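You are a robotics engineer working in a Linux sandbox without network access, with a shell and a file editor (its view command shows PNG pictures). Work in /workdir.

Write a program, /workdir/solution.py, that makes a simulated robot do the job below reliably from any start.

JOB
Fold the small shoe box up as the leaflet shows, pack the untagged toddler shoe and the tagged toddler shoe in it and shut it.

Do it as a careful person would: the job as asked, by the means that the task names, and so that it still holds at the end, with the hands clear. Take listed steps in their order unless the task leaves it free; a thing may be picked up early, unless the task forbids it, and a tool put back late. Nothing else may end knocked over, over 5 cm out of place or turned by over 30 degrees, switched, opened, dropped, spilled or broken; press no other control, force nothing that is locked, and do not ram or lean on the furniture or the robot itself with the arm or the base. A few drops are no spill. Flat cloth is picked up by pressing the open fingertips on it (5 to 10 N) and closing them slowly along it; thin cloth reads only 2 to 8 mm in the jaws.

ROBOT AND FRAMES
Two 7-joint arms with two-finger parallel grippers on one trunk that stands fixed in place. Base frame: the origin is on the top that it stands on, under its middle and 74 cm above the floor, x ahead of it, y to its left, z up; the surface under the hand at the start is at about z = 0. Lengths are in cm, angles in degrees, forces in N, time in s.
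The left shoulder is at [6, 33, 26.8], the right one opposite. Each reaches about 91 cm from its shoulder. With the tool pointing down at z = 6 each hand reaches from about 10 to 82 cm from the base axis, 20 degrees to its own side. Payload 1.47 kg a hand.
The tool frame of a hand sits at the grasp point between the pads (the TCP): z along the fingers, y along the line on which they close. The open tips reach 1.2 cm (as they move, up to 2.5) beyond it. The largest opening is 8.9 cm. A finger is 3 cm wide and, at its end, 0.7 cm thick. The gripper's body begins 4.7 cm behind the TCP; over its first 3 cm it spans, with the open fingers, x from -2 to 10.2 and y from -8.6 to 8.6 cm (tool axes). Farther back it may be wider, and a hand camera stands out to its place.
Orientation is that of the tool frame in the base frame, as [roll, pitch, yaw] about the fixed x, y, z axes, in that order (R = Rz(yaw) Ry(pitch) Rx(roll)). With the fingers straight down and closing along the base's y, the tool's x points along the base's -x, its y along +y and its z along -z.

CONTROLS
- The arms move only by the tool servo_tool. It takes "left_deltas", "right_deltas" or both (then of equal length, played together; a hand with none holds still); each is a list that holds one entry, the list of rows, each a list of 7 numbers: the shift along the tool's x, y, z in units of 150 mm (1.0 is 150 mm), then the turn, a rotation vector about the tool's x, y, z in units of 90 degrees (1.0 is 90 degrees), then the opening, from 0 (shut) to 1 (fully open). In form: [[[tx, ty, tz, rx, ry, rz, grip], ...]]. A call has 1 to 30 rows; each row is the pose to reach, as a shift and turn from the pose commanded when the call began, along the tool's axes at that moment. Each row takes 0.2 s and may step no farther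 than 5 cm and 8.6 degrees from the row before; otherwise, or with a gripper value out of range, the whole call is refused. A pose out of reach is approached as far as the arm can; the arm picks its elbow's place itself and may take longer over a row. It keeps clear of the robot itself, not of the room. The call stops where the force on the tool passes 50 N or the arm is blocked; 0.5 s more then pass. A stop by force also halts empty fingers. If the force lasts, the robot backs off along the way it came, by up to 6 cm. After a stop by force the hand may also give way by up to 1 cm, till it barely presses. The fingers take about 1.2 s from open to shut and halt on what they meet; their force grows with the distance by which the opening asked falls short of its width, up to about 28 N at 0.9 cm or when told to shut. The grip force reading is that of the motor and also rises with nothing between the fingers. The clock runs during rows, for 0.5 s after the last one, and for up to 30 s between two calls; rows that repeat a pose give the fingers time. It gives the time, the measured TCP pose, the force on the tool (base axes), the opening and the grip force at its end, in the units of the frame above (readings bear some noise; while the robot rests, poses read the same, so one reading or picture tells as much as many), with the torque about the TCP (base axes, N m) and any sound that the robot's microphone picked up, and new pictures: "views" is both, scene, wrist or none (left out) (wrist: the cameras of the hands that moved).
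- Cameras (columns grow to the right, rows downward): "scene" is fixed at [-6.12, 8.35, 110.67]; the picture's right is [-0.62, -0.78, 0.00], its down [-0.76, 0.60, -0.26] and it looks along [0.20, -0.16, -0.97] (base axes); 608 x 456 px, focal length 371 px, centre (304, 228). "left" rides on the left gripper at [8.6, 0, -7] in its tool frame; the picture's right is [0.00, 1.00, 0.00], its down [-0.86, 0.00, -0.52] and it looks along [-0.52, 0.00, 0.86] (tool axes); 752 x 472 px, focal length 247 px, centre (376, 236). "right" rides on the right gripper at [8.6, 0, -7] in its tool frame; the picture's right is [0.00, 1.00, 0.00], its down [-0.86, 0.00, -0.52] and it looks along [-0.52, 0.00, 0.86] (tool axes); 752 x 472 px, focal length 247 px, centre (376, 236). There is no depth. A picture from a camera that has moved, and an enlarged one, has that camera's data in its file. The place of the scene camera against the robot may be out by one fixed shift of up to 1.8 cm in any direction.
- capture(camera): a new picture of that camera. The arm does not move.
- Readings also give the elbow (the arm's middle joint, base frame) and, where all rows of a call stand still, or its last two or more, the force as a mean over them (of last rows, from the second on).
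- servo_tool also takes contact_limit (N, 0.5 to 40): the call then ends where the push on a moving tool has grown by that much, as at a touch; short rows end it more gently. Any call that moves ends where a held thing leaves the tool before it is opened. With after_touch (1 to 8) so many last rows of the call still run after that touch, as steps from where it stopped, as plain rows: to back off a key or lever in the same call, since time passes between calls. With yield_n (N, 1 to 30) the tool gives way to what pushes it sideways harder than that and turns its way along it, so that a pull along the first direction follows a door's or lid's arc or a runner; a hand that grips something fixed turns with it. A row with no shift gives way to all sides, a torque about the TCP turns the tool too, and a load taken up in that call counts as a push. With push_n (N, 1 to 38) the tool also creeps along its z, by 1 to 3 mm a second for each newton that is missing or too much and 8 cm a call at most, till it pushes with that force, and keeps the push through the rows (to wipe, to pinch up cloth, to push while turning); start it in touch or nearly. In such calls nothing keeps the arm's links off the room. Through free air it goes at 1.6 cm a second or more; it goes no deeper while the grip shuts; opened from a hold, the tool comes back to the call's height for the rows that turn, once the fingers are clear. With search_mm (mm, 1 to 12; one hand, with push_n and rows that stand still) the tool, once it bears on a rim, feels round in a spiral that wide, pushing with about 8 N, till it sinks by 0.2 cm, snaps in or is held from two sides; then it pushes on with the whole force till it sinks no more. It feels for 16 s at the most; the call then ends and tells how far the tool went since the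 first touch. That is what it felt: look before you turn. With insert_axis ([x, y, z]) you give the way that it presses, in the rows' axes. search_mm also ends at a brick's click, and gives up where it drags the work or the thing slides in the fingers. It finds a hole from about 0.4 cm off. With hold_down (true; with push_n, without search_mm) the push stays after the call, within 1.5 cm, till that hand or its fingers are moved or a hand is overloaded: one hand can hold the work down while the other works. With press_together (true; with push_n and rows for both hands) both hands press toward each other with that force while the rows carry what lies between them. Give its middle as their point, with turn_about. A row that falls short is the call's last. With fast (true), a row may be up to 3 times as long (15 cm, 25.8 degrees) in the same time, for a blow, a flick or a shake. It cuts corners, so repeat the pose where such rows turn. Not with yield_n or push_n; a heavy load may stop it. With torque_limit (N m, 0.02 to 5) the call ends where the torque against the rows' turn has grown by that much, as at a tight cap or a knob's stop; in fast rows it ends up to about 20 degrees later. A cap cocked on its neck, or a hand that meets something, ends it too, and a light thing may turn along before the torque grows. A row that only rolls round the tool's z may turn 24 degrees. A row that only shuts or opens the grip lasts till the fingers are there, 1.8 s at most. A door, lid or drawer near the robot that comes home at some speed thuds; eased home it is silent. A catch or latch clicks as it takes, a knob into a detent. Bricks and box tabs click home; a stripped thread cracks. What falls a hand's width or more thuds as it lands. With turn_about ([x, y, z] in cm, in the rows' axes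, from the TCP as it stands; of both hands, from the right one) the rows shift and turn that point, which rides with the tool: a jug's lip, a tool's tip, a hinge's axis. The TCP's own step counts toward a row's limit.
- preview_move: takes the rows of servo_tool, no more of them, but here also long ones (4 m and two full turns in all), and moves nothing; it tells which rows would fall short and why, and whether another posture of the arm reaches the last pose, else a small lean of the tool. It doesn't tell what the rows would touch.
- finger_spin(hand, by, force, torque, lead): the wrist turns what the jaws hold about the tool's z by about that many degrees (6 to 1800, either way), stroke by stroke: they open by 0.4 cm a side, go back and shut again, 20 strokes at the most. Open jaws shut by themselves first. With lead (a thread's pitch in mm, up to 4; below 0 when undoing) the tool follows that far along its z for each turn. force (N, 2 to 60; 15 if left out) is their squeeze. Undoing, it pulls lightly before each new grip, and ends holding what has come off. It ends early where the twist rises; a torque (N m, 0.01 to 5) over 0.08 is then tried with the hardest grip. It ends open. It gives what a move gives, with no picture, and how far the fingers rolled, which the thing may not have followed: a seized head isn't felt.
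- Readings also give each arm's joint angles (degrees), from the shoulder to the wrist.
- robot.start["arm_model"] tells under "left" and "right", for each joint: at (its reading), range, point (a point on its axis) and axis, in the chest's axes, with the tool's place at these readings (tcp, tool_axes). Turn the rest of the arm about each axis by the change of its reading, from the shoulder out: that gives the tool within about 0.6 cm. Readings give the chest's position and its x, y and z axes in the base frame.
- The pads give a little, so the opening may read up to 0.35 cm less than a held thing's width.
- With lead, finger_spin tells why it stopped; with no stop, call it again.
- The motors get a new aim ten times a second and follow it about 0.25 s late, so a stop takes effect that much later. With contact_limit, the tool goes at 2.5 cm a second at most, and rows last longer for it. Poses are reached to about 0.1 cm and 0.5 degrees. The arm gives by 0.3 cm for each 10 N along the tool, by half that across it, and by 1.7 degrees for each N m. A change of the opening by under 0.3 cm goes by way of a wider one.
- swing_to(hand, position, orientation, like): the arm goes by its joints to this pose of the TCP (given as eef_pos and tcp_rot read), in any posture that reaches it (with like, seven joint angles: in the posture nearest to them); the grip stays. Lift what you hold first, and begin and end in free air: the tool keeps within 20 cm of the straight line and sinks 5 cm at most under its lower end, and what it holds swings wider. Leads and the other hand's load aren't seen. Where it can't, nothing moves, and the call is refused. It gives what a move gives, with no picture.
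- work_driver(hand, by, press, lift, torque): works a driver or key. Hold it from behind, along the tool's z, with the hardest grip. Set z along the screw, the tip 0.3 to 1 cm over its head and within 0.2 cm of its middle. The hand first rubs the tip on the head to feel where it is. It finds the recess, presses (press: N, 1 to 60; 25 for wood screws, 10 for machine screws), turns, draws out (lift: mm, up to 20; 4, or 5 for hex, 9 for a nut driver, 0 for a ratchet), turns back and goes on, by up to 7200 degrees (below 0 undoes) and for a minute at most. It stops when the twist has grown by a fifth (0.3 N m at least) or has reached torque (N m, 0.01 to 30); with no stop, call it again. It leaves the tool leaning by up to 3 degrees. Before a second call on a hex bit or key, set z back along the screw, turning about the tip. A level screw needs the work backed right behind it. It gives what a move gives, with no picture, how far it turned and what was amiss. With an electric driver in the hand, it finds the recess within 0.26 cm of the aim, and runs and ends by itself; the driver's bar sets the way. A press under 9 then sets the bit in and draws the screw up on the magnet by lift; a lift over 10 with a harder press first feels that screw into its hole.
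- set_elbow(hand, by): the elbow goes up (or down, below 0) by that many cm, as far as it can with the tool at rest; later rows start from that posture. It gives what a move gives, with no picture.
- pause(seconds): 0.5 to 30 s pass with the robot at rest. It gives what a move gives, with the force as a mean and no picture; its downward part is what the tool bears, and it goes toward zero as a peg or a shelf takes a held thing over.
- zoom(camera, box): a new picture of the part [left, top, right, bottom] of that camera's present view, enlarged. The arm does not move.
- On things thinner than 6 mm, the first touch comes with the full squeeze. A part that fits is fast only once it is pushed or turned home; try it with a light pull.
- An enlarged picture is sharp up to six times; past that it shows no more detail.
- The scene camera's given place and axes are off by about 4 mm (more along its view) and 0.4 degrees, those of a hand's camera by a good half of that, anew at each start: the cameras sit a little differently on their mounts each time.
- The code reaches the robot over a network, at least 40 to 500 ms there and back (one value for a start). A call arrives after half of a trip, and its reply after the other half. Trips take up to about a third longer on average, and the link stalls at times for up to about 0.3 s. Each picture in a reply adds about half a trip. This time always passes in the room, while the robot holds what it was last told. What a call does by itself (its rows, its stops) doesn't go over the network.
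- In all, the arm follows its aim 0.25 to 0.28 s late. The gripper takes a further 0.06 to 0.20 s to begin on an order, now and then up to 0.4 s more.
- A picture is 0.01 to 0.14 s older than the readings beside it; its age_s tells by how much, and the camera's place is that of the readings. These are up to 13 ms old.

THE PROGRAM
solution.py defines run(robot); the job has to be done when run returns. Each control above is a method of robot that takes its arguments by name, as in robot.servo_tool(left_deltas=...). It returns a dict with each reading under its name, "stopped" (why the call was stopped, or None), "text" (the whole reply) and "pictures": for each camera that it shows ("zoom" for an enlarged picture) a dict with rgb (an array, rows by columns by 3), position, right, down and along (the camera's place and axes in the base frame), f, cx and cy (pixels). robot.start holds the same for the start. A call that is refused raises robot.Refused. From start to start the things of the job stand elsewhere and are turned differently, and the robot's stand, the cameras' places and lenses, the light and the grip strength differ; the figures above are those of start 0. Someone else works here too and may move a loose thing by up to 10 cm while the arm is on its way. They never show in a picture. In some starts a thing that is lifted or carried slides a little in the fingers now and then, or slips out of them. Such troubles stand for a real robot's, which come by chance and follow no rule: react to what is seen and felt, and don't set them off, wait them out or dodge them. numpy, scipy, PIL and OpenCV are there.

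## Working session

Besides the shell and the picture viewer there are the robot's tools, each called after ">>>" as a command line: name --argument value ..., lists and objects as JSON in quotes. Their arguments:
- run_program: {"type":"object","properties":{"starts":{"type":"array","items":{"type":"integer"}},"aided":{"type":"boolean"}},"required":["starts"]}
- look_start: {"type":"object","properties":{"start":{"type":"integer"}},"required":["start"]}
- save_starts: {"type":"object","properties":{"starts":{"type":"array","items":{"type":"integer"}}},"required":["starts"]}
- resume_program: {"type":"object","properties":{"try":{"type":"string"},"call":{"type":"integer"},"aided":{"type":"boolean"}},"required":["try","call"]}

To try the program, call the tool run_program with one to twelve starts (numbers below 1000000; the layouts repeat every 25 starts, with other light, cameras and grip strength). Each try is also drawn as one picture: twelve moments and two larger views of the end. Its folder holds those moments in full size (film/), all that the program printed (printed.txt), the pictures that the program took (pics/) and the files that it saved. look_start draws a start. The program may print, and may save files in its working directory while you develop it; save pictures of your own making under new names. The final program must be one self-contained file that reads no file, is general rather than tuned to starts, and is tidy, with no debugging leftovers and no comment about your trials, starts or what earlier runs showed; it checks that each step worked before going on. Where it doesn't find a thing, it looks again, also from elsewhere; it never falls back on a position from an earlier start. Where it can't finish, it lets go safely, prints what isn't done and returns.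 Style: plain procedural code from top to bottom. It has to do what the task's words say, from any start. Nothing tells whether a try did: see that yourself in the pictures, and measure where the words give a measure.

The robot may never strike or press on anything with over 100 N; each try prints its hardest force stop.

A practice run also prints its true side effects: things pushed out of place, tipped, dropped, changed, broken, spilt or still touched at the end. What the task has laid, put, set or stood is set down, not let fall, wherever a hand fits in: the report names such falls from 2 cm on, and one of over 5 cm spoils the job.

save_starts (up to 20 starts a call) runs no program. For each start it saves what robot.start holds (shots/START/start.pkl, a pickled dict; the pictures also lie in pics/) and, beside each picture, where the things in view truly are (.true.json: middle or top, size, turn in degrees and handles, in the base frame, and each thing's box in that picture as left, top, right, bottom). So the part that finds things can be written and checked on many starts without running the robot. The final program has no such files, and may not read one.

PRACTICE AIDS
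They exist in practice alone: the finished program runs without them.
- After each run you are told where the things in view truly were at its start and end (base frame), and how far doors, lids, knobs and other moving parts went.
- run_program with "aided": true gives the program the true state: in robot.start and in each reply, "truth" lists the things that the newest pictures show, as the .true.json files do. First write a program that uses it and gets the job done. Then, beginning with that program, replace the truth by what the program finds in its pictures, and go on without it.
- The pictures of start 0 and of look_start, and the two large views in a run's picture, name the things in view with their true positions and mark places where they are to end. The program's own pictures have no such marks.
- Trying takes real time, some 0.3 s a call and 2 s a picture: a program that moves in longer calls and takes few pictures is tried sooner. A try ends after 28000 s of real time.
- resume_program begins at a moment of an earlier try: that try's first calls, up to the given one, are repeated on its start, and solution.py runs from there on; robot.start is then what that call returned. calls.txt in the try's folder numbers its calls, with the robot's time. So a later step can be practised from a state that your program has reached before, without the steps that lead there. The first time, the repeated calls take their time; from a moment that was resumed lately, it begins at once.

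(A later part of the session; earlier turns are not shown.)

```bash
cd /workdir; cat src/4_steps.py
```

```text
# ---------------------------------------------------------------- hand poses in the box frame

def lowest(R):
    """The lowest corner of the shut fingertips."""
    return A(-1.5 * np.sign(round(R[2, 0], 3)), -.7 * np.sign(round(R[2, 1], 3)), TIP)


def press_options(away, *spots):
    """Shut fingertips holding the card down at spots (u, v, lean of the hand away from the work)."""
    d, out = A(*away, 0), []
    for u, v, lean in spots:
        for x in (d, np.cross(Z, d), -np.cross(Z, d)):
            R = frame(-Z * cos(lean) - d * sin(lean), x)
            q = pose((u, v, 0), R, 0, lowest(R))
            out.append((q, [raised(q), q]))
    return out


def edge_options(crease, way, length):
    """The narrow side of the upright fingers against a flap's edge, r from its crease and z high."""
    out = []
    for roll in (1, -1):
        def at(r, z, R=frame(-Z, roll * A(*way, 0)), on=A(-1.5 * roll, 0, TIP)):
            return pose(A(*crease, z) + A(*way, 0) * r, R, 0, on)
        out.append((at, [at(length + .8, 10), at(length + .8, 0), at(-4.3, .8), at(0, 10)]))
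    return out


def ear_pose(s, a, R, z=1.6):
    r = np.interp(a, (40, 90, 110, 150), (4.3, 3, 3, 3.8))
    n = A(s * sin(a), -cos(a), 0)
    return pose(A(7.8 * s, -5.65, z) + r * A(s * cos(a), sin(a), 0) + n * (.1 + abs(n[0]) + 1.5 * abs(n[1])), R)


def ear_options(s):
    out = []
    for R in [frame((-s * sin(12), 0, -cos(12)), x) for x in (Y, -Y)]:
        start = pose((11.8 * s, -12.2, 1.6), R)
        out.append((R, [raised(start), start, ear_pose(s, 90, R), ear_pose(s, 180, R)]))
    return out


def front_holds(s, short=0):
    """Jaws on the half of the front wall away from side s, keeping it so far short of upright."""
    R = rot(X, short) @ frame((s * sin(20), 0, -cos(20)), -s * X)
    q = pose((-3.2 * s, -7.3, 3.1), R, .85)
    return [(pose((-3.2 * s, -5.65 - 2.2 * sin(short), 2.2), R), [raised(q, 6), q])]


def flap_pose(s, R, a, g=0):
    return pose((s * (8 + 6.7 * cos(a)), -1.5, 3 + 6.7 * sin(a) + a / 400), R, g)


def flap_options(s):
    return [(flap_pose(s, R, 0), [raised(q, 6), q, flap_pose(s, R, 78), raised(flap_pose(s, R, 45), 8)])
            for R in [frame(-Z, -Y), frame(-Z, Y)][:1 + (s > 0)] for q in [raised(flap_pose(s, R, 0, .7), .8)]]


def prop_pose(s, a, R, clear=0):
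    """The fingertips on the upper edge of a back ear, with the back wall raised by a."""
    return pose(A(7.75 * s, 5.7, .09) + rot(X, a) @ A(2 * clear * s, 5.7 + clear, 2), R, 0, A(-.5, .7 * s, TIP))


def prop_options(s):
    """The hand leans out far enough for the wing and the tuck flap to pass it."""
    return [(R, [raised(prop_pose(s, 0, R, 1.2), 7), *[prop_pose(s, a, R) for a in (0, 45, 90, 102)]])
            for forward in (0, .12) for R in [frame((-.41 * s, forward, -1), s * X)]]


def jaw_pose(s, u, z, gap, lean=0):
    """Jaws across a side wall and leaning to the front, the low corner of the inner fingertip at u, z."""
    R = frame((-s * sin(lean), sin(26), -cos(26)), -Y)
    return pose((s * u, .5, z), R, gap / OPEN, A(1.5, s * (gap / 2 + .35), tip(gap / OPEN)))


ROLL = ((18.5, 14, 8.8, 10), (18.5, 6, 8.8, 10), (15, 5.2, 8.8, 10), (13, 6.5, 8.8, 10), (10.6, 7.7, 8.8, 13), (8.5, 8, 8.8, 18), (7.2, 7.6, 8.8, 22),
        (6.6, 7.3, 3.8, 22), (4.5, 6.7, 3.8, 22), (4.5, 5, 3.6, 12), (4.8, 3, 3.2, 4), (5.1, 1.6, 3, 0))


def roll_options(s):
    return [(s, [jaw_pose(s, *ROLL[k]) for k in (0, 1, 6, 11)])]


def first_roll_options(s):
    q, keys = front_handle(4 * s, s)
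    return [(q, keys + roll_options(s)[0][1])]


def front_handle(u, s):
    """Jaws over the front wall; they close from beside it, since it may lean out."""
    R = frame(-Z, s * X)
    q = pose((u, -7.3, 3.3), R, 1)
    return pose((u, -5.7, 3.3), R), [raised(q, 6), q]


def wing_handles(s):
    return [(pose((7.25 * s, 18.3 - lean / 25, 1.3), R), [raised(q, 7), q]) for lean in (20, -20) for x in (Y, -Y)
            for R in [frame((0, -sin(lean), -cos(lean)), x)] for q in [pose((7.1 * s, 18.3 - lean / 25, 1.3), R, .35)]]


def side_handles(s, leans=(15, 25)):
    """Jaws over a finished side wall."""
    return [(pose((7.75 * s, -2, 3), R), [raised(q, 6), q]) for lean in leans
            for R in [frame((0, sin(lean), -cos(lean)), -Y)] for q in [pose((7.75 * s, -2, 3), R, .45)]]


def shoe_grips(shoe, leans=(0,), sways=(0,)):
    """Jaws across the heel half of a shoe, in a frame whose first axis runs from its toe to its heel."""
    g, z = .62 if in_box(shoe) else .8, 1.8 if shoe['roll'] else 3.1
    return [(q, [(*raised(q, 12)[:2], g), (*q[:2], g)]) for sway in sways for lean in leans for x in (X, -X)
            for q in [pose((2.5, 0, z), rot(X, sway) @ frame((-sin(lean), 0, -cos(lean)), x), .38)]]


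def packing_pose(q, heel, v, z, roll):
    """The hand that holds a shoe by the grip q over the floor of the box, rolled away from the lid."""
    B = rot(X, roll) @ rot(Z, 90 - 90 * heel)
    return A(0, v, .2 + z + 2 * sin(roll)) + B @ q[0], B @ q[1], 0


def packing_options(q, rear):
    path = (((-8, 16, 8), (-3, 9, 10), (-.5, 2.5, 12), (2.9, .8, 15), (3, 0, 15)) if rear else
            ((-8, 16, 8), (-3, 9, 10), (-2, 5.5, 5), (-2, .8, 2), (-2, 0, 2)))
    return [((heel, path[-1][0], keys), [(*k[:2], .5) for k in keys[::2]])
            for heel in (1, -1) for keys in [[packing_pose(q, heel, *k) for k in path]]]


def lid_point(a, along, down=0):
    """A point fixed to the lid, which stands at a from the table behind the box."""
    return A(0, 6.2, 6.5) + rot(X, a) @ A(0, along, down)


def comb_pose(point, lean, x, edge):
    """Half open jaws leaning back by lean, with the rear (edge 1) or the front edge of their tips at a point."""
    return pose(point, frame((0, -sin(lean), -cos(lean)), x * Y), .5, A(1.5 * edge * x, 0, tip(.5)))


def lid_pose(x, a, lean=15, r=5.5, clear=0):
    return comb_pose(lid_point(a, r, -.1 - clear), lean, x, -1)


def lid_options():
    return [(x, [raised(q, 9), q, lid_pose(x, 110), lid_pose(x, 156)]) for x in (1, -1) for q in [comb_pose(A(0, 13.5, 11), 15, x, -1)]]


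def guide_pose(x, v, z):
    return comb_pose(A(0, v, z), -25, x, 1)


def guide_options():
    return [(x, [guide_pose(x, *k) for k in ((-9, 14), (-10, 5.3), (-12, 11), (-11, 16), (-4.4, 8.2))]) for x in (1, -1)]


def wing_pose(s, R, u):
    return pose(lid_point(S['fold']['back'] + S['fold']['lid'], 6.6, 4) + s * u * X, R, 0, A(1.5 * np.sign(R[2, 0]), 0, TIP))


def wing_options(s):
    return [(R, [raised(wing_pose(s, R, 12), 5), wing_pose(s, R, 11), wing_pose(s, R, 5.5)])
            for x in (X, -X) for R in [frame((-s * sin(35), 0, -cos(35)), x)]]


FLAT_HANDLES = [(q, [raised(q), q]) for spot in ((0, 17), (0, 9), (11, 0), (-11, 0), (0, -8.5), (0, 25)) for x in (X, Y, -X, -Y)
                for q in [pose((*spot, .17), frame(-Z, x))]]
FRONT_HANDLES = [front_handle(u, s) for u in (-4, 0, 4) for s in (1, -1)]
RIM_HANDLES = [(pose((u, -5.7, 5), R), [raised(q, 8), q]) for z in ((0, .18, -1), (0, 0, -1), (.3, 0, -1), (-.3, 0, -1))
               for u in (-3.5, 3.5) for x in (X, -X) for R in [frame(z, x)] for q in [pose((u, -6.1, 5), R, .26)]]


# ---------------------------------------------------------------- basic moves

def approach(way):
    """Bring a hand over its work, and see from there whether the box is still in its place."""
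    h, what, keys, swivel = way
    for _ in range(2):
        transfer(h, world(keys[0]), swivel)
        go(h, world(keys[0]), hold=1, sync=True)
        place, views = S['place'], [snap(h)]
        f = fit(views, place, S['fold'])
        shift = norm((f['place'] - place) * (1, 1, .2))[0]
        if trusted(f) and shift < 1.5:
            S['place'] = place + (f['place'] - place) * (.55 if shift < .4 + 2 * f['doubt'] else 1)
        elif f['wrong'] > max(25, .6 * f['right']) and S[other(h)][0][2] > 9:
            look(views=views + [snap(other(h))])
            if norm((S['place'] - place) * (1, 1, .2)) > 1.5:
                raise Again('the box has been moved')
            if norm(S[h][0] - world(keys[0])[0]) > 3:
                park(other(h), way_balls(way))
                continue
        break
    return h, what


def let_go():
    """Open the jaws a little where they hold card, and draw the hands back from the table."""
    S['load'] = None
    for h in HANDS:
        S[h] = *measured(h), S[h][2]
        if S[h][0][2] < 15:
            if width(h) > .12 and S[h][2] < .05:
                go(h, (None, None, (width(h) + 2) / OPEN), hold=2, feel=True)
            go(h, (S[h][0] - 9 * S[h][1][:, 2],), v=1.5, hold=1, sync=True, feel=True)


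def bear_down(h, push=None):
    push = push or (12 if width(h) > .1 else 20)
    for _ in range(4):
        missing = push - force(h)[2]
        if missing > 3:
            go(h, (S[h][0] - missing / 30 * Z,), v=.25, hold=2)


def pinch(way):
    h, q = approach(way)
    go(h, world(way[2][1]), v=2, hold=1)
    go(h, world((q[0] + (way[2][1][0] - q[0]) / 4, q[1], .2)), v=.2, hold=1)
    go(h, world(q), hold=3)
    if not .08 < width(h) < 1.3:
        raise Again('the jaws missed the card')
    return h, q


def press(way):
    if way[2][0][2]:
        h, q = pinch(way)
    else:
        h, q = approach(way)
        go(h, world(raised(q, .8)), hold=1, sync=True)
        go(h, world(q), v=.25, hold=2)
    bear_down(h)


def unpress(h):
    if width(h) > .12:
        S[h] = *measured(h), 0
        grip(h, .3)
    lift(h, 3)
    lift(h, 7)


def catch_edge(way, outward, length):
    """Set the finger against a flat flap's edge. Gives the radius at which it bears firmly enough to lift it."""
    h, local = approach(way)

    def at(r, z):
        return world(local(r, z))
    go(h, at(length + .8, .6), hold=1, sync=True)
    go(h, at(length + .6, .2), v=.2, hold=1, sync=True)
    for r in length - .5 - .35 * np.arange(4):
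        for low in (-.06, 0, .04):
            if go(h, at(r + .9, low + .04), at(r + .5, low), at(r, low), at(r, .45), v=.15, hold=3, feel=True):
                break
            go(h, at(r + 1.1, .2), v=.3, hold=1, sync=True)
            bear_down(other(h))
        push = force(h) @ rot(Z, S['place'][2]) @ A(*outward, 0)
        if push > 2.5:
            break
        go(h, at(r + .9, .4), at(r + .6, 0), v=.4)
    return h, at, r + (push - 5.5) / (15 if push < 5.5 else 30)


def fold_over(how, outward, length, top, r=4.3):
    """Fold a flat flap right over, so that it springs back to about upright."""
    press(how['aid'])
    h, at, edge = catch_edge(how['work'], outward, length)

    def arc(r, a):
        return at(r * cos(a), r * sin(a))
    bear_down(other(h))
    go(h, *[arc(edge + a / 250, a) for a in range(10, 46, 5)], v=.25, hold=2)
    for _ in range(3):
        go(h, at(length + .8, .75 * length), at(length + .8, .3), at(length + .4, .15), v=1.5, hold=1)
        go(h, at(length - .4, .15), at(.92 * length - .45, .17 * length), at(.86 * length - .3, .3 * length), v=.25, hold=1)
        if norm(force(h)) < 12:
            break
        go(h, arc(.89 * length, 33), arc(.88 * length, 50), v=.25, hold=2)
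    go(h, at(.73 * length, .44 * length), *[arc(r, a) for a in np.linspace(50, top, 12)], v=.8, hold=16)
    go(h, arc(r, top - 20), arc(r + .3, 110), arc(r + 1.5, top - 90), at(2 + (top < 150) * 3, 9), v=1.5, hold=1, sync=True)
    unpress(other(h))


def sweep_ear(how, s, top=172):
    pinch(how['aid'])
    h, R = approach(how['work'])
    go(h, world(how['work'][2][1]), v=2, hold=1, sync=True)
    go(h, *[world(ear_pose(s, a, R)) for a in range(-20, 91, 10)], v=.8, hold=1)
    go(h, *[world(ear_pose(s, a, R)) for a in np.linspace(100, top, 8)], v=.8, hold=6)
    go(h, *[world(ear_pose(s, a, R)) for a in (150, 130, 110, 90, 70)], world(raised(ear_pose(s, 70, R))), v=1.5, hold=1, sync=True)
    unpress(other(h))


def raise_flap(how, s):
    """Take a side flap by its upright inner wall and swing the outer wall up; it springs back to half open."""
    pinch(how['aid'])
    h, q = pinch(how['work'])
    go(h, *[world(flap_pose(s, q[1], a)) for a in range(0, 79, 6)], v=.5, hold=8)
    go(h, *[world(flap_pose(s, q[1], a)) for a in (65, 55, 45)], v=.8, hold=1)
    grip(h, .6)
    lift(h, 8)
    unpress(other(h))


def raise_back(how, s):
    """Stand the back wall up by its ear on side s, and hold the box down there."""
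    b, q = pinch(how['work'])
    h, R = approach(how['aid'])
    angles = np.linspace(max(S['fold'].get('back', 0) - 5, 0), 90, 10)
    start, beside = prop_pose(s, angles[0], R), prop_pose(s, angles[0], R, 1.2)
    go(h, world(raised(beside, 7)), world(beside), v=1.5, hold=1)
    go(h, world((start[0] + 1.1 * rot(X, angles[0]) @ Y, R, 0)), world(start), v=.4, hold=1)
    S['fold']['back'] = 37          # where it springs back to, unless a side wall comes to hold it
    go(h, *[world(prop_pose(s, a, R)) for a in angles[1:]], v=.4, hold=2)
    for push in (10, 16):
        go(h, (S[h][0] - .6 * rot(Z, S['place'][2]) @ Y,), v=.25, hold=2)
        if force(h)[2] > 1.5:
            bear_down(h, push)
        if force(h)[2] < push - 6 or measured(h)[0][2] < prop_pose(s, 90, R)[0][2] - .4:
            raise Again('the finger slid off the back ear')
    grip(b, .35)
    lift(b, 7)


def roll_wall(how, s):
    """Roll the inner wall over the ears, close the jaws on it and press the tabs home with the palm."""
    if s > 0:
        raise_back(how, -s)
    else:
        press(how['aid'])
    h, clicks, loose = how['work'][0], S['clicks'], S['fold']['back']
    S['fold']['back'] = 89
    try:
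        approach((h, s, roll_options(s)[0][1], how['work'][3]))
    finally:
        S['fold']['back'] = loose

    def at(*k):
        return world(jaw_pose(s, *k))
    go(h, at(*ROLL[1]), v=2, hold=1)
    go(h, *[at(*k) for k in ROLL[2:7]], v=.6, hold=1)
    go(h, *[at(*k) for k in ROLL[7:9]], v=.4, hold=2)
    go(h, *[at(*k) for k in ROLL[9:]], v=.5, hold=1)
    go(h, at(7.25, 1.3, .5), v=.2, hold=4)
    for z in np.arange(.5, -1, -.3):
        go(h, at(7.25, z, .5), v=.15, hold=2)
        if force(h)[2] > (20 if S['clicks'] > clicks + 1 else 30):
            break
    go(h, at(7.25, 1.1, .5), at(6.4, 1.5, 2.2), v=.3, hold=2)
    go(h, (S[h][0] - 8 * S[h][1][:, 2],), v=2, hold=1)
    unpress(other(h))


def push_wing(how, s):
    h, R = approach(how['work'])
    go(h, world(wing_pose(s, R, 11)), v=2, hold=1)
    go(h, world(wing_pose(s, R, 5.3)), v=.6, hold=3)
    go(h, world(wing_pose(s, R, 11)), world(how['work'][2][0]), v=1.5, hold=1)


def shut_lid(how):
    """One hand drives the lid. The other first keeps the box from sliding, then guides the tuck flap in."""
    g, y = approach(how['aid'])
    go(g, world(guide_pose(y, -8, 5.3)), v=2)
    go(g, world(guide_pose(y, -6.1, 5.3)), v=.4, hold=1)
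    h, x = approach(how['work'])
    go(h, world(how['work'][2][1]), v=2, hold=1)
    go(h, *[world(lid_pose(x, a)) for a in range(70, 101, 10)], v=.6, hold=5)
    go(h, *[world(lid_pose(x, a)) for a in range(110, 131, 10)], v=.4, hold=5)
    go(g, *[world(guide_pose(y, *k)) for k in ((-10, 5.3), (-12, 11), (-11, 15.5))], v=1.5)
    go(h, world(lid_pose(x, 143)), v=.3, hold=5)
    go(g, world(guide_pose(y, -6.8, 14.5)), v=1.5)
    go(g, *[world(guide_pose(y, *k)) for k in ((-6.4, 11.3), (-5.3, 9.9), (-4.2, 9.2))], v=.4, hold=5)
    go(h, world(lid_pose(x, 148)), v=.2, hold=2)
    go(g, world(guide_pose(y, -4.4, 8.4)), v=.3, hold=2)
    go(h, world(lid_pose(x, 157)), v=.2, hold=2)
    go(g, world(guide_pose(y, -7, 8.6)), v=.5)
    go(g, world(guide_pose(y, -12, 11)), world(guide_pose(y, -11.5, 14)), v=2, hold=1)
    for a in (165, 172, 177, 180, 183, 186):
        go(h, world(lid_pose(x, a, 0, 7)), v=.3, w=4, hold=3)
        if force(h)[2] > 7:
            break
    go(h, (S[h][0] + 3 * Z,), v=.4)
    lift(h, 7)
```

```bash
cd /workdir; cat src/5_main.py
```

```text
# ---------------------------------------------------------------- making room

NEAREST = 12                # the box is not taken nearer to the table's edge than this x


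def legs(start, ends, n=12):
    """Straight ways from one place to others."""
    d = np.c_[ends[:, :2] - start[:2], wrap(ends[:, 2] - start[2])]
    return start + d[:, None] * np.linspace(0, 1, n)[:, None]


def towing(q, path, flat):
    """The poses of the hand along ways of the thing that it moves. A flat blank lags behind the finger's turn."""
    P, R = placed(path.reshape(-1, 3), q[0][None], q[1][None])
    R = rot(Z, (path - path[..., :1, :])[..., 2].ravel() * .5 * flat) @ R[:, 0]
    return P.reshape(path.shape), R.reshape(*path.shape, 3)


def drag_room(options, pts, start, ends):
    """Margin of moving a thing with these points from start to each of the ends, and the way of the hand for it."""
    path = legs(start, ends)
    room = A(*[card_room(leg, pts) for leg in path])
    limit = (room - 1.3 - min(room[0, 0] - 2, 0) * np.maximum(1 - np.arange(12) / 4, 0)).min(1, initial=1.5)
    best, how = np.full(len(ends), -99.), np.empty(len(ends), object)
    for q, keys in options:
        for h in HANDS:
            for swivel in (0, -30, 30):
                first = path_room(h, *placed(start[None], A(keys[0][0], q[0]), A(keys[0][1], q[1])), keys[0][2], swivel)[0]
                k = np.flatnonzero(np.minimum(limit, first) > np.maximum(best + .3, -2))
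                if not len(k):
                    continue
                P, R = towing(q, path[k], not keys[0][2])
                m = np.minimum(np.minimum(limit[k], first), path_room(h, P, R, keys[0][2], swivel)[0])
                if not keys[0][2]:      # it turns only while it slides
                    m = np.minimum(m, 2 + (1.6 * norm(P[:, -1] - P[:, 0])[:, 0] - np.abs(path[k, -1, 2] - start[2])) / 8)
                up = m > best[k] + .3
                best[k[up]], how[k[up]] = m[up], dict(work=(h, q, keys, swivel))
    return best, how


def drag(way, end):
    """Move the box by a pinched wall or, while it is flat, under a pressing finger."""
    path = legs(S['place'], end[None])[0]
    park(other(way[0]), way_balls(way, path[::3]))
    if way[2][0][2]:
        h, q = pinch(way)
        go(h, *[world(q, place) for place in path], v=1.5, w=4, hold=1, contact_limit=8)
        grip(h, min(.35, way[2][1][2]))
        S['place'] = end
    else:
        h, q = approach(way)
        go(h, world(raised(q, .3)), v=2, hold=1, sync=True)
        go(h, (None,), hold=5, push_n=7)
        q = raised(q, S[h][0][2] - q[0][2]) if abs(S[h][0][2] - q[0][2]) < 1 else q
        go(h, *zip(*towing(q, path, True)), v=1, w=3, push_n=7)
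        S['place'] = path[0] + (path[-1] - path[0]) * .7
    lift(h, 9)
    look()


def free_places(pts, n):
    """Up to n places at which the card has room, some of them near its present one."""
    places = np.r_[S['place'] + RANDOM.normal(0, (5, 5, 25), (600, 3)), RANDOM.uniform((NEAREST, -25, -180), (52, 50, 180), (24000, 3))]
    room = np.concatenate([card_room(part, pts[::2]) for part in np.split(places, 20)])
    return places[(room > 0) & (places[:, 0] > NEAREST)][:n]


def good_places(step):
    """The places with the most room for a step, and their margins."""
    places, m = S['place'][None], judge(step, S['place'][None])[0]
    for k in range(18):
        more = places[np.argsort(-m)[:60], None] + RANDOM.normal(0, (1.5, 1.5, 6), (min(len(m), 60), 4, 3))
        more = more[more[..., 0] > NEAREST] if k % 3 else free_places(step[0], 1500)
        places, m = np.r_[places, more], np.r_[m, judge(step, more)[0]]
        if k % 3 == 2 and (m > .9).sum() > 25 - 1.5 * k:
            break
    k = np.argsort(-np.minimum(m, 2) + RANDOM.uniform(0, .8, len(m)))[:250]
    k = k[m[k] >= min(0, m.max() - .4)]
    return places[k], np.minimum(m[k], 2)


def effort(start, ends):
    return norm(np.diff(legs(start, ends, 2), axis=1)[:, 0] * (1, 1, .3))[:, 0]


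def route(steps, handles):
    """The stops of a way on which the box gets to where the first of the steps can be done, and as many
    after it as may be; and the margin that is to be had on it."""
    goals, m = good_places(steps[0])
    later, going, pts = 0, m, card_points(S['fold'])
    for step in steps[1:]:
        going = np.clip(judge(step, goals)[0], 0, np.maximum(going, 0))
        later = later + going / 4
    free = free_places(pts, 900)
    free = free[np.argsort(-np.minimum(card_room(free, pts), 3) - RANDOM.uniform(0, 1, len(free)))[:300]]
    stops, n = np.r_[goals, free, S['place'][None]], len(goals)
    room, paths, novel, k = np.r_[np.full(len(stops) - 1, -99.), 3], [[]] * len(stops), 30, -1
    ahead = np.min([effort(goal, stops) for goal in goals[np.argsort(-m)[:20]]], 0)
    for attempt in range(30):
        ends = np.flatnonzero(room[:None if attempt else n] < min(room[k], .5) - .2)
        via = np.minimum(drag_room(handles, pts, stops[k], stops[ends])[0], room[k])
        for j, margin in zip(ends, via):
            if margin > room[j] + .2:
                room[j], paths[j] = margin, paths[k] + [stops[j]]
        worth = np.minimum(m, room[:n] + .5)
        if worth.max() > min(.7, m.max() - .3):
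            break
        if attempt:
            novel = np.minimum(novel, effort(stops[k], stops))
            k = np.argmax(15 * np.minimum(room, .5) + novel - ahead / 3 - 99 * (novel < 2))
    k = np.argmax(worth + later * (room[:n] > 0) - effort(S['place'], goals) / (30 if handles is FLAT_HANDLES else 90))
    return worth[k], paths[k]


def arrange(steps):
    """The ways of the two hands for the first of the steps, after moving the box if there is no room."""
    handles = RIM_HANDLES if any(map(in_box, S['shoes'])) else FRONT_HANDLES if S['fold'].get('front', 0) > 55 else FLAT_HANDLES
    for routes in range(8, -1, -1):
        m, how = judge(steps[0], S['place'][None])
        if m[0] > .4 or not routes:
            break
        margin, stops = route(steps, handles)
        if margin < m[0] + .5 and m[0] > -1.5:
            break
        for stop in stops:
            room, way = drag_room(handles, card_points(S['fold']), S['place'], stop[None])
            if room[0] < -1.5:
                break
            drag(way[0]['work'], stop)
    if m[0] < -1.5:
        raise Again('no room to work on the box')
    for way in filter(None, how[0].values()):
        park(other(way[0]), way_balls(way))
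    return how[0]


# ---------------------------------------------------------------- the shoes

def take(way, shoe):
    h, q, keys, swivel = way
    place = shoe['place']
    park(other(h), way_balls(way, place[None]))
    transfer(h, world(keys[0], place), swivel)
    go(h, world(keys[0], place), hold=1, sync=True)
    look_at_shoe(shoe, [snap(h)])
    set_room(shoe)
    if norm(S[h][0] - world(keys[0], shoe['place'])[0]) > 2.5 or abs(wrap(shoe['place'][2] - place[2])) > 20:
        raise Again('the shoe has been moved')
    go(h, world(keys[0], shoe['place']), world((*raised(q, 5)[:2], None), shoe['place']), v=2)
    go(h, world(keys[1], shoe['place']), v=1, hold=1, contact_limit=10)
    grip(h, .42, 0)
    grip(h, 0, 3)
    if not 2.2 < width(h) < 5.6:
        raise Again('the jaws missed the shoe')
    S['load'] = h


def set_down(h, *path, gap=2.5):
    """Lower a shoe along a path until it stands, let it go and draw back."""
    if not go(h, *path, v=.6, hold=1, contact_limit=7, feel=True) and width(h) > 1.5:
        short = S[h][0][2] - path[-1][0][2]
        if short > 2.4:
            raise Again('something lies under the shoe')
        if norm(S[h][0] - path[-1][0] - short * Z) > .5:
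            go(h, raised(S[h], .5), raised(path[-1], short + .5), raised(path[-1], short + .1), v=.6, hold=1)
    if width(h) < 1.5:
        raise Again('the shoe slipped')
    S['load'] = None
    grip(h, (width(h) + gap) / OPEN, 3)
    go(h, (S[h][0] - 4 * S[h][1][:, 2],), v=1)


def work_centre(step):
    """Where the box will have to lie for a step, once the shoes are out of the way."""
    shoes, S['shoes'] = S['shoes'], []
    set_room()
    centre = np.median(good_places(step)[0][:, :2], 0)
    S['shoes'] = shoes
    set_room()
    return centre


def better_spot(shoe):
    """A place where a shoe is out of the way and can be taken with the hand upright, and the way of the
    hand that takes it there; None if it had better stay."""
    pts = shoe_points(np.zeros(3), shoe['roll']) + 1.5 * Z
    spots = RANDOM.uniform((5, -70, -180), (58, 75, 180), (4000, 3))
    flat = placed(S['place'][None], card_points(S['fold']))[0, :, :2]
    i = np.int32(spots[:, :2] - CORNER[:2])
    keep = (distances(S['table'])[i[:, 0], i[:, 1]] < -7) & (card_room(spots, pts) > 3) & (norm(spots[:, None, :2] - flat).min((1, 2)) > 9)
    spots = np.r_[shoe['place'][None], spots[keep]]
    handy = np.max([m for h in HANDS for m, _, _ in ways(h, spots, shoe_grips(shoe))], 0)
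    worth = 5 * np.minimum(handy, 1) + np.minimum(norm(spots[:, :2] - S['centre'])[:, 0], 36) / 3 * (not S['fold'].get('front'))
    k = np.argsort(-worth + norm(spots[:, :2] - spots[0, :2])[:, 0] / 30)[:300]
    room, how = drag_room(shoe_grips(shoe, (0, 18, -18, 33, -33, 45, -45), (0, 15, -15, 25, -25, 34, -34)), pts, spots[0], spots[k])
    score = worth[k] + 8 * np.minimum(room - .5, 0) - effort(spots[0], spots[k]) / 50
    best = np.argmax(score)
    if score[best] > worth[0] + .7 and room[best] > -1:
        return spots[k[best]], how[best]['work']


def move_aside(shoe):
    """Carry a shoe, just above the table, to a better spot. True if it needs none."""
    set_room(shoe)
    end, way = better_spot(shoe) or (None, None)
    if way:
        h, q = way[0], (*way[1][:2], 0)
        park(other(h), way_balls(way, legs(shoe['place'], end[None], 4)[0]))
        take(way, shoe)
        go(h, *[world(raised(q, 1.5), place) for place in legs(shoe['place'], end[None])[0]], v=2, w=6)
        set_down(h, world(raised(q, -.1), end))
        shoe['place'] = end
        go(h, world((*way[2][0][:2], None), end), v=2, hold=1, sync=True)
        look_at_shoe(shoe, [snap(h)])
    set_room()
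    return not way


def picks(shoe):
    """For each hand the ways in which it can take a shoe upright, the roomiest first."""
    set_room(shoe)
    found = sorted(((m[0], way) for h in HANDS for m, _, way in ways(h, shoe['place'][None], shoe_grips(shoe))), key=lambda f: -f[0])
    set_room()
    return {h: [way for m, way in found if way[0] == h and m > max(min(.5, found[0][0] - .3), -1.5)] for h in HANDS}


def packing_step(shoe, rear):
    return card_points(S['fold']), {h: packing_options(found[0][1], rear) if found else [] for h, found in picks(shoe).items()}, []


def wrist_roll(way, place):
    return reach(way[0], *world(way[2][0], place), way[3])[1]


def pack(shoe):
    """Set a shoe into the free half of the box. True once it lies there."""
    lanes = [s['lane'] for s in S['shoes'] if 'lane' in s]
    if in_box(shoe):
        _, v, yaw = from_box(shoe)
        if abs(sin(yaw)) < .3 and (abs(v - lanes[0]) > 3.8 if lanes else abs(v) > 1.8):
            shoe['lane'] = v
            return True
    elif not move_aside(shoe):
        return False
    rear = not lanes or lanes[0] < 0
    later = [packing_step(s, False) for s in S['shoes'] if s is not shoe and 'lane' not in s]
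    how = arrange([packing_step(shoe, rear), *later, closing_step()])['work']
    h, best = how[0], (-np.inf, None, None)
    for pick in picks(shoe)[h]:
        for m, _, way in ways(h, S['place'][None], packing_options(pick[1], rear)):
            best = max(best, (min(m[0], 1.5) - abs(wrist_roll(pick, shoe['place']) - wrist_roll(way, S['place'])) / 4, pick, way), key=lambda b: b[0])
    _, pick, way = best
    if not pick:
        raise Again('the shoe is out of reach')
    (heel, lane, path), source = way[1], world((*pick[2][0][:2], 0), shoe['place'])
    park(other(h), np.r_[way_balls(pick, shoe['place'][None]), way_balls(way)])
    take(pick, shoe)
    stand = S[h]
    try:
        lift(h, 12)
        transfer(h, world(path[0]), way[3])
        go(h, world(path[0]), hold=1, sync=True)
        f = fit([snap(h)], S['place'], S['fold'])
        if f['wrong'] > max(25, .6 * f['right']) or norm((f['place'] - S['place']) * (1, 1, .2)) > 1.5:
            raise Again('the box has been moved')
        go(h, world(path[1]), v=1.5)
        set_down(h, *map(world, path[2:]), gap=.7)
    except Again:
        if width(h) > 1.5:
            lift(h, max(18 - S[h][0][2], 0))
            transfer(h, source, pick[3])
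            go(h, raised(stand, 3), v=2)
            set_down(h, stand)
        raise
    go(h, world((*path[1][:2], None)), world((*path[0][:2], None)), v=2, hold=1, sync=True)
    views = [snap(h)]
    look(views=views)
    shoe['place'] = lane_place(lane) + (90 - 90 * heel) * Z
    if inside(views[0], shoe_points(shoe['place']), views[0]['blue']) < 3:
        raise Again('the shoe does not show in the box')
    shoe['lane'] = lane
    return True


# ---------------------------------------------------------------- the job

def folding_stages():
    """The creases in their order: name, the least angle that will do, the angles to be expected afterward,
    the room that the step needs (card, working hand, holding hand), and the move with its arguments."""
    F = {'front': 84}
    stages = [('front', 68, F, (card_points(F, {'front': 150}), edge_options((-3, -5.7), (0, -1), 6.3), press_options((0, 1), (-3, 16, 15))),
               fold_over, ((0, -1), 6.3, 154))]
    for s in (1, -1):
        stages.append((('front ear', s), 70, {('front ear', s): 90}, (card_points(F), ear_options(s), front_holds(s, 5)), sweep_ear, (s,)))
    for s in (1, -1):
        holds = press_options((-s, 0), (-13 * s, 4, 0), (-5 * s, 8.3, 22), (-13 * s, 4, 15))
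        stages.append((('back ear', s), 72, {('back ear', s): 92}, (card_points(F), edge_options((7.8 * s, 8.3), (s, 0), 5.4), holds),
                       fold_over, ((s, 0), 5.4, 160, 3.8)))
    for s in (-1, 1):
        up = {('inner', s): 87}
        stages.append((('inner', s), 62, up, (card_points(F, F | up), edge_options((14.7 * s, -2.3), (s, 0), 6.65), front_holds(s)),
                       fold_over, ((s, 0), 6.65, 160)))
        F = F | up
    G = F | {'tuck': 70, ('wing', 1): 90, ('wing', -1): 90}
    holds = press_options((0, -1), (0, 13.6, 25), (0, 13.6, 32))
    stages.append(('tuck', 50, {'tuck': 73}, (card_points(F, G), edge_options((0, 23.27), (0, 1), 6.1), holds), fold_over, ((0, 1), 6.1, 130)))
    holds = press_options((-1, 0), (-11, 18.5, 0), (-11, 18.5, 15)) + press_options((0, -1), (-11, 18.5, 33))
    for s, holds in ((1, holds), (-1, wing_handles(1))):
        stages.append((('wing', s), 78, {('wing', s): 95}, (card_points(F, G), edge_options((7.25 * s, 17.9), (s, 0), 5.7), holds),
                       fold_over, ((s, 0), 5.7, 164, 3.8)))
    for s in (1, -1):
        half = {('outer', s): 40, ('inner', s): 43}
        shut = {('outer', s): 90, ('top', s): 90, ('inner', s): 90, 'back': 85, 'lid': -2}
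        stages.append((('outer', s), 22, half, (card_points(G), flap_options(s), front_holds(s)), raise_flap, (s,)))
        if s > 0:
            swept = [G | half | {'back': back} for back in (0, 15, 45, 90)]
            step = card_points(*swept), first_roll_options(s), prop_options(-s)
        else:
            step = card_points(G | half), roll_options(s), side_handles(-s)
        stages.append((('outer', s), 78, shut, step, roll_wall, (s,)))
        G = G | shut
    return stages


def make_fold(stages, goal):
    """Make a crease, after mending the front ears and inner walls that have sprung open. True if it holds."""
    for k, (name, least, expected, _, move, arguments) in enumerate(stages[:goal + 1]):
        mend = name[0] in ('front ear', 'inner') and S['fold'].get(('outer', name[1]), 0) < 22
        if S['fold'].get(name, 0) < (least if k == goal else (least - 8) * mend):
            how = arrange([stage[3] for stage in stages[k:k + 3]])
            S['expected'] = expected
            move(how, *arguments)
            look(S.pop('expected'))
            if S['fold'][name] < least:
                return False
    if move is roll_wall:
        if S['fold']['back'] < 60:
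            raise Stuck('the side wall has missed the back ear')
        S['locked'] |= {(part, name[1]): 90 for part in ('outer', 'top', 'inner', 'front ear', 'back ear')}
        S['fold'] |= S['locked']
    return True


def closing_step():
    return card_points(S['fold']), lid_options(), guide_options()


def close():
    """Turn the wings in and shut the lid. True if it stays shut."""
    for s in (1, -1):
        if S['fold']['wing', s] < 93:
            push_wing(arrange([(card_points(S['fold']), wing_options(s), []), closing_step()]), s)
            S['fold']['wing', s] = 95
            look()
    how = arrange([closing_step()])
    S['expected'] = {'lid': 92, 'tuck': 90}
    shut_lid(how)
    look(S.pop('expected'))
    if S['fold']['back'] + S['fold']['lid'] > 170 and S['fold']['tuck'] > 75:
        return True
    S['fold'].update({('wing', s): 90 for s in (1, -1)})
    return False


def persist(what, action, *arguments):
    """Repeat an action until it has worked, with a fresh look at everything after each mishap."""
    S['doing'] = what
    for _ in range(6):
        try:
            if S.pop('mishap', None):
                if S['load']:
                    arguments[0]['place'] = A(*measured(S['load'])[0][:2], 0)
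                let_go()
                ears = {k: a for k, a in S['fold'].items() if k[0] == 'front ear' and k not in S['locked']}
                look(ears | S.pop('expected', {}))
                if action in (move_aside, pack):
                    look_at_shoe(*arguments, [])
            if action(*arguments):
                return
        except Again as mishap:
            S['mishap'] = str(mishap)
    raise Stuck(S.get('mishap', 'it did not hold'))


def run(robot):
    S.update(robot=robot, reply=robot.start, model=robot.start['arm_model'], clicks=0, load=None, place=np.zeros(3), fold={}, locked={}, shoes=[],
             mounts=np.zeros(12), doing='looking over the table')
    S['mounts known'] = np.diag([25.] * 12)
    for h in HANDS:
        S[h] = *measured(h), min(1., width(h) / OPEN)
    try:
        survey()
        stages = folding_stages()
        S['centre'] = work_centre(stages[1][3])
        for shoe in S['shoes']:
            persist('moving a shoe aside', move_aside, shoe)
        for k, stage in enumerate(stages):
            persist('folding the crease %s' % (stage[0],), make_fold, stages, k)
        for shoe, name in zip(S['shoes'], ('untagged', 'tagged')):
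            persist('packing the %s shoe' % name, pack, shoe)
        persist('shutting the lid', close)
    except (Stuck, Again) as reason:
        let_go()
        print('Not done: the job stopped while %s (%s).' % (S['doing'], reason))
```

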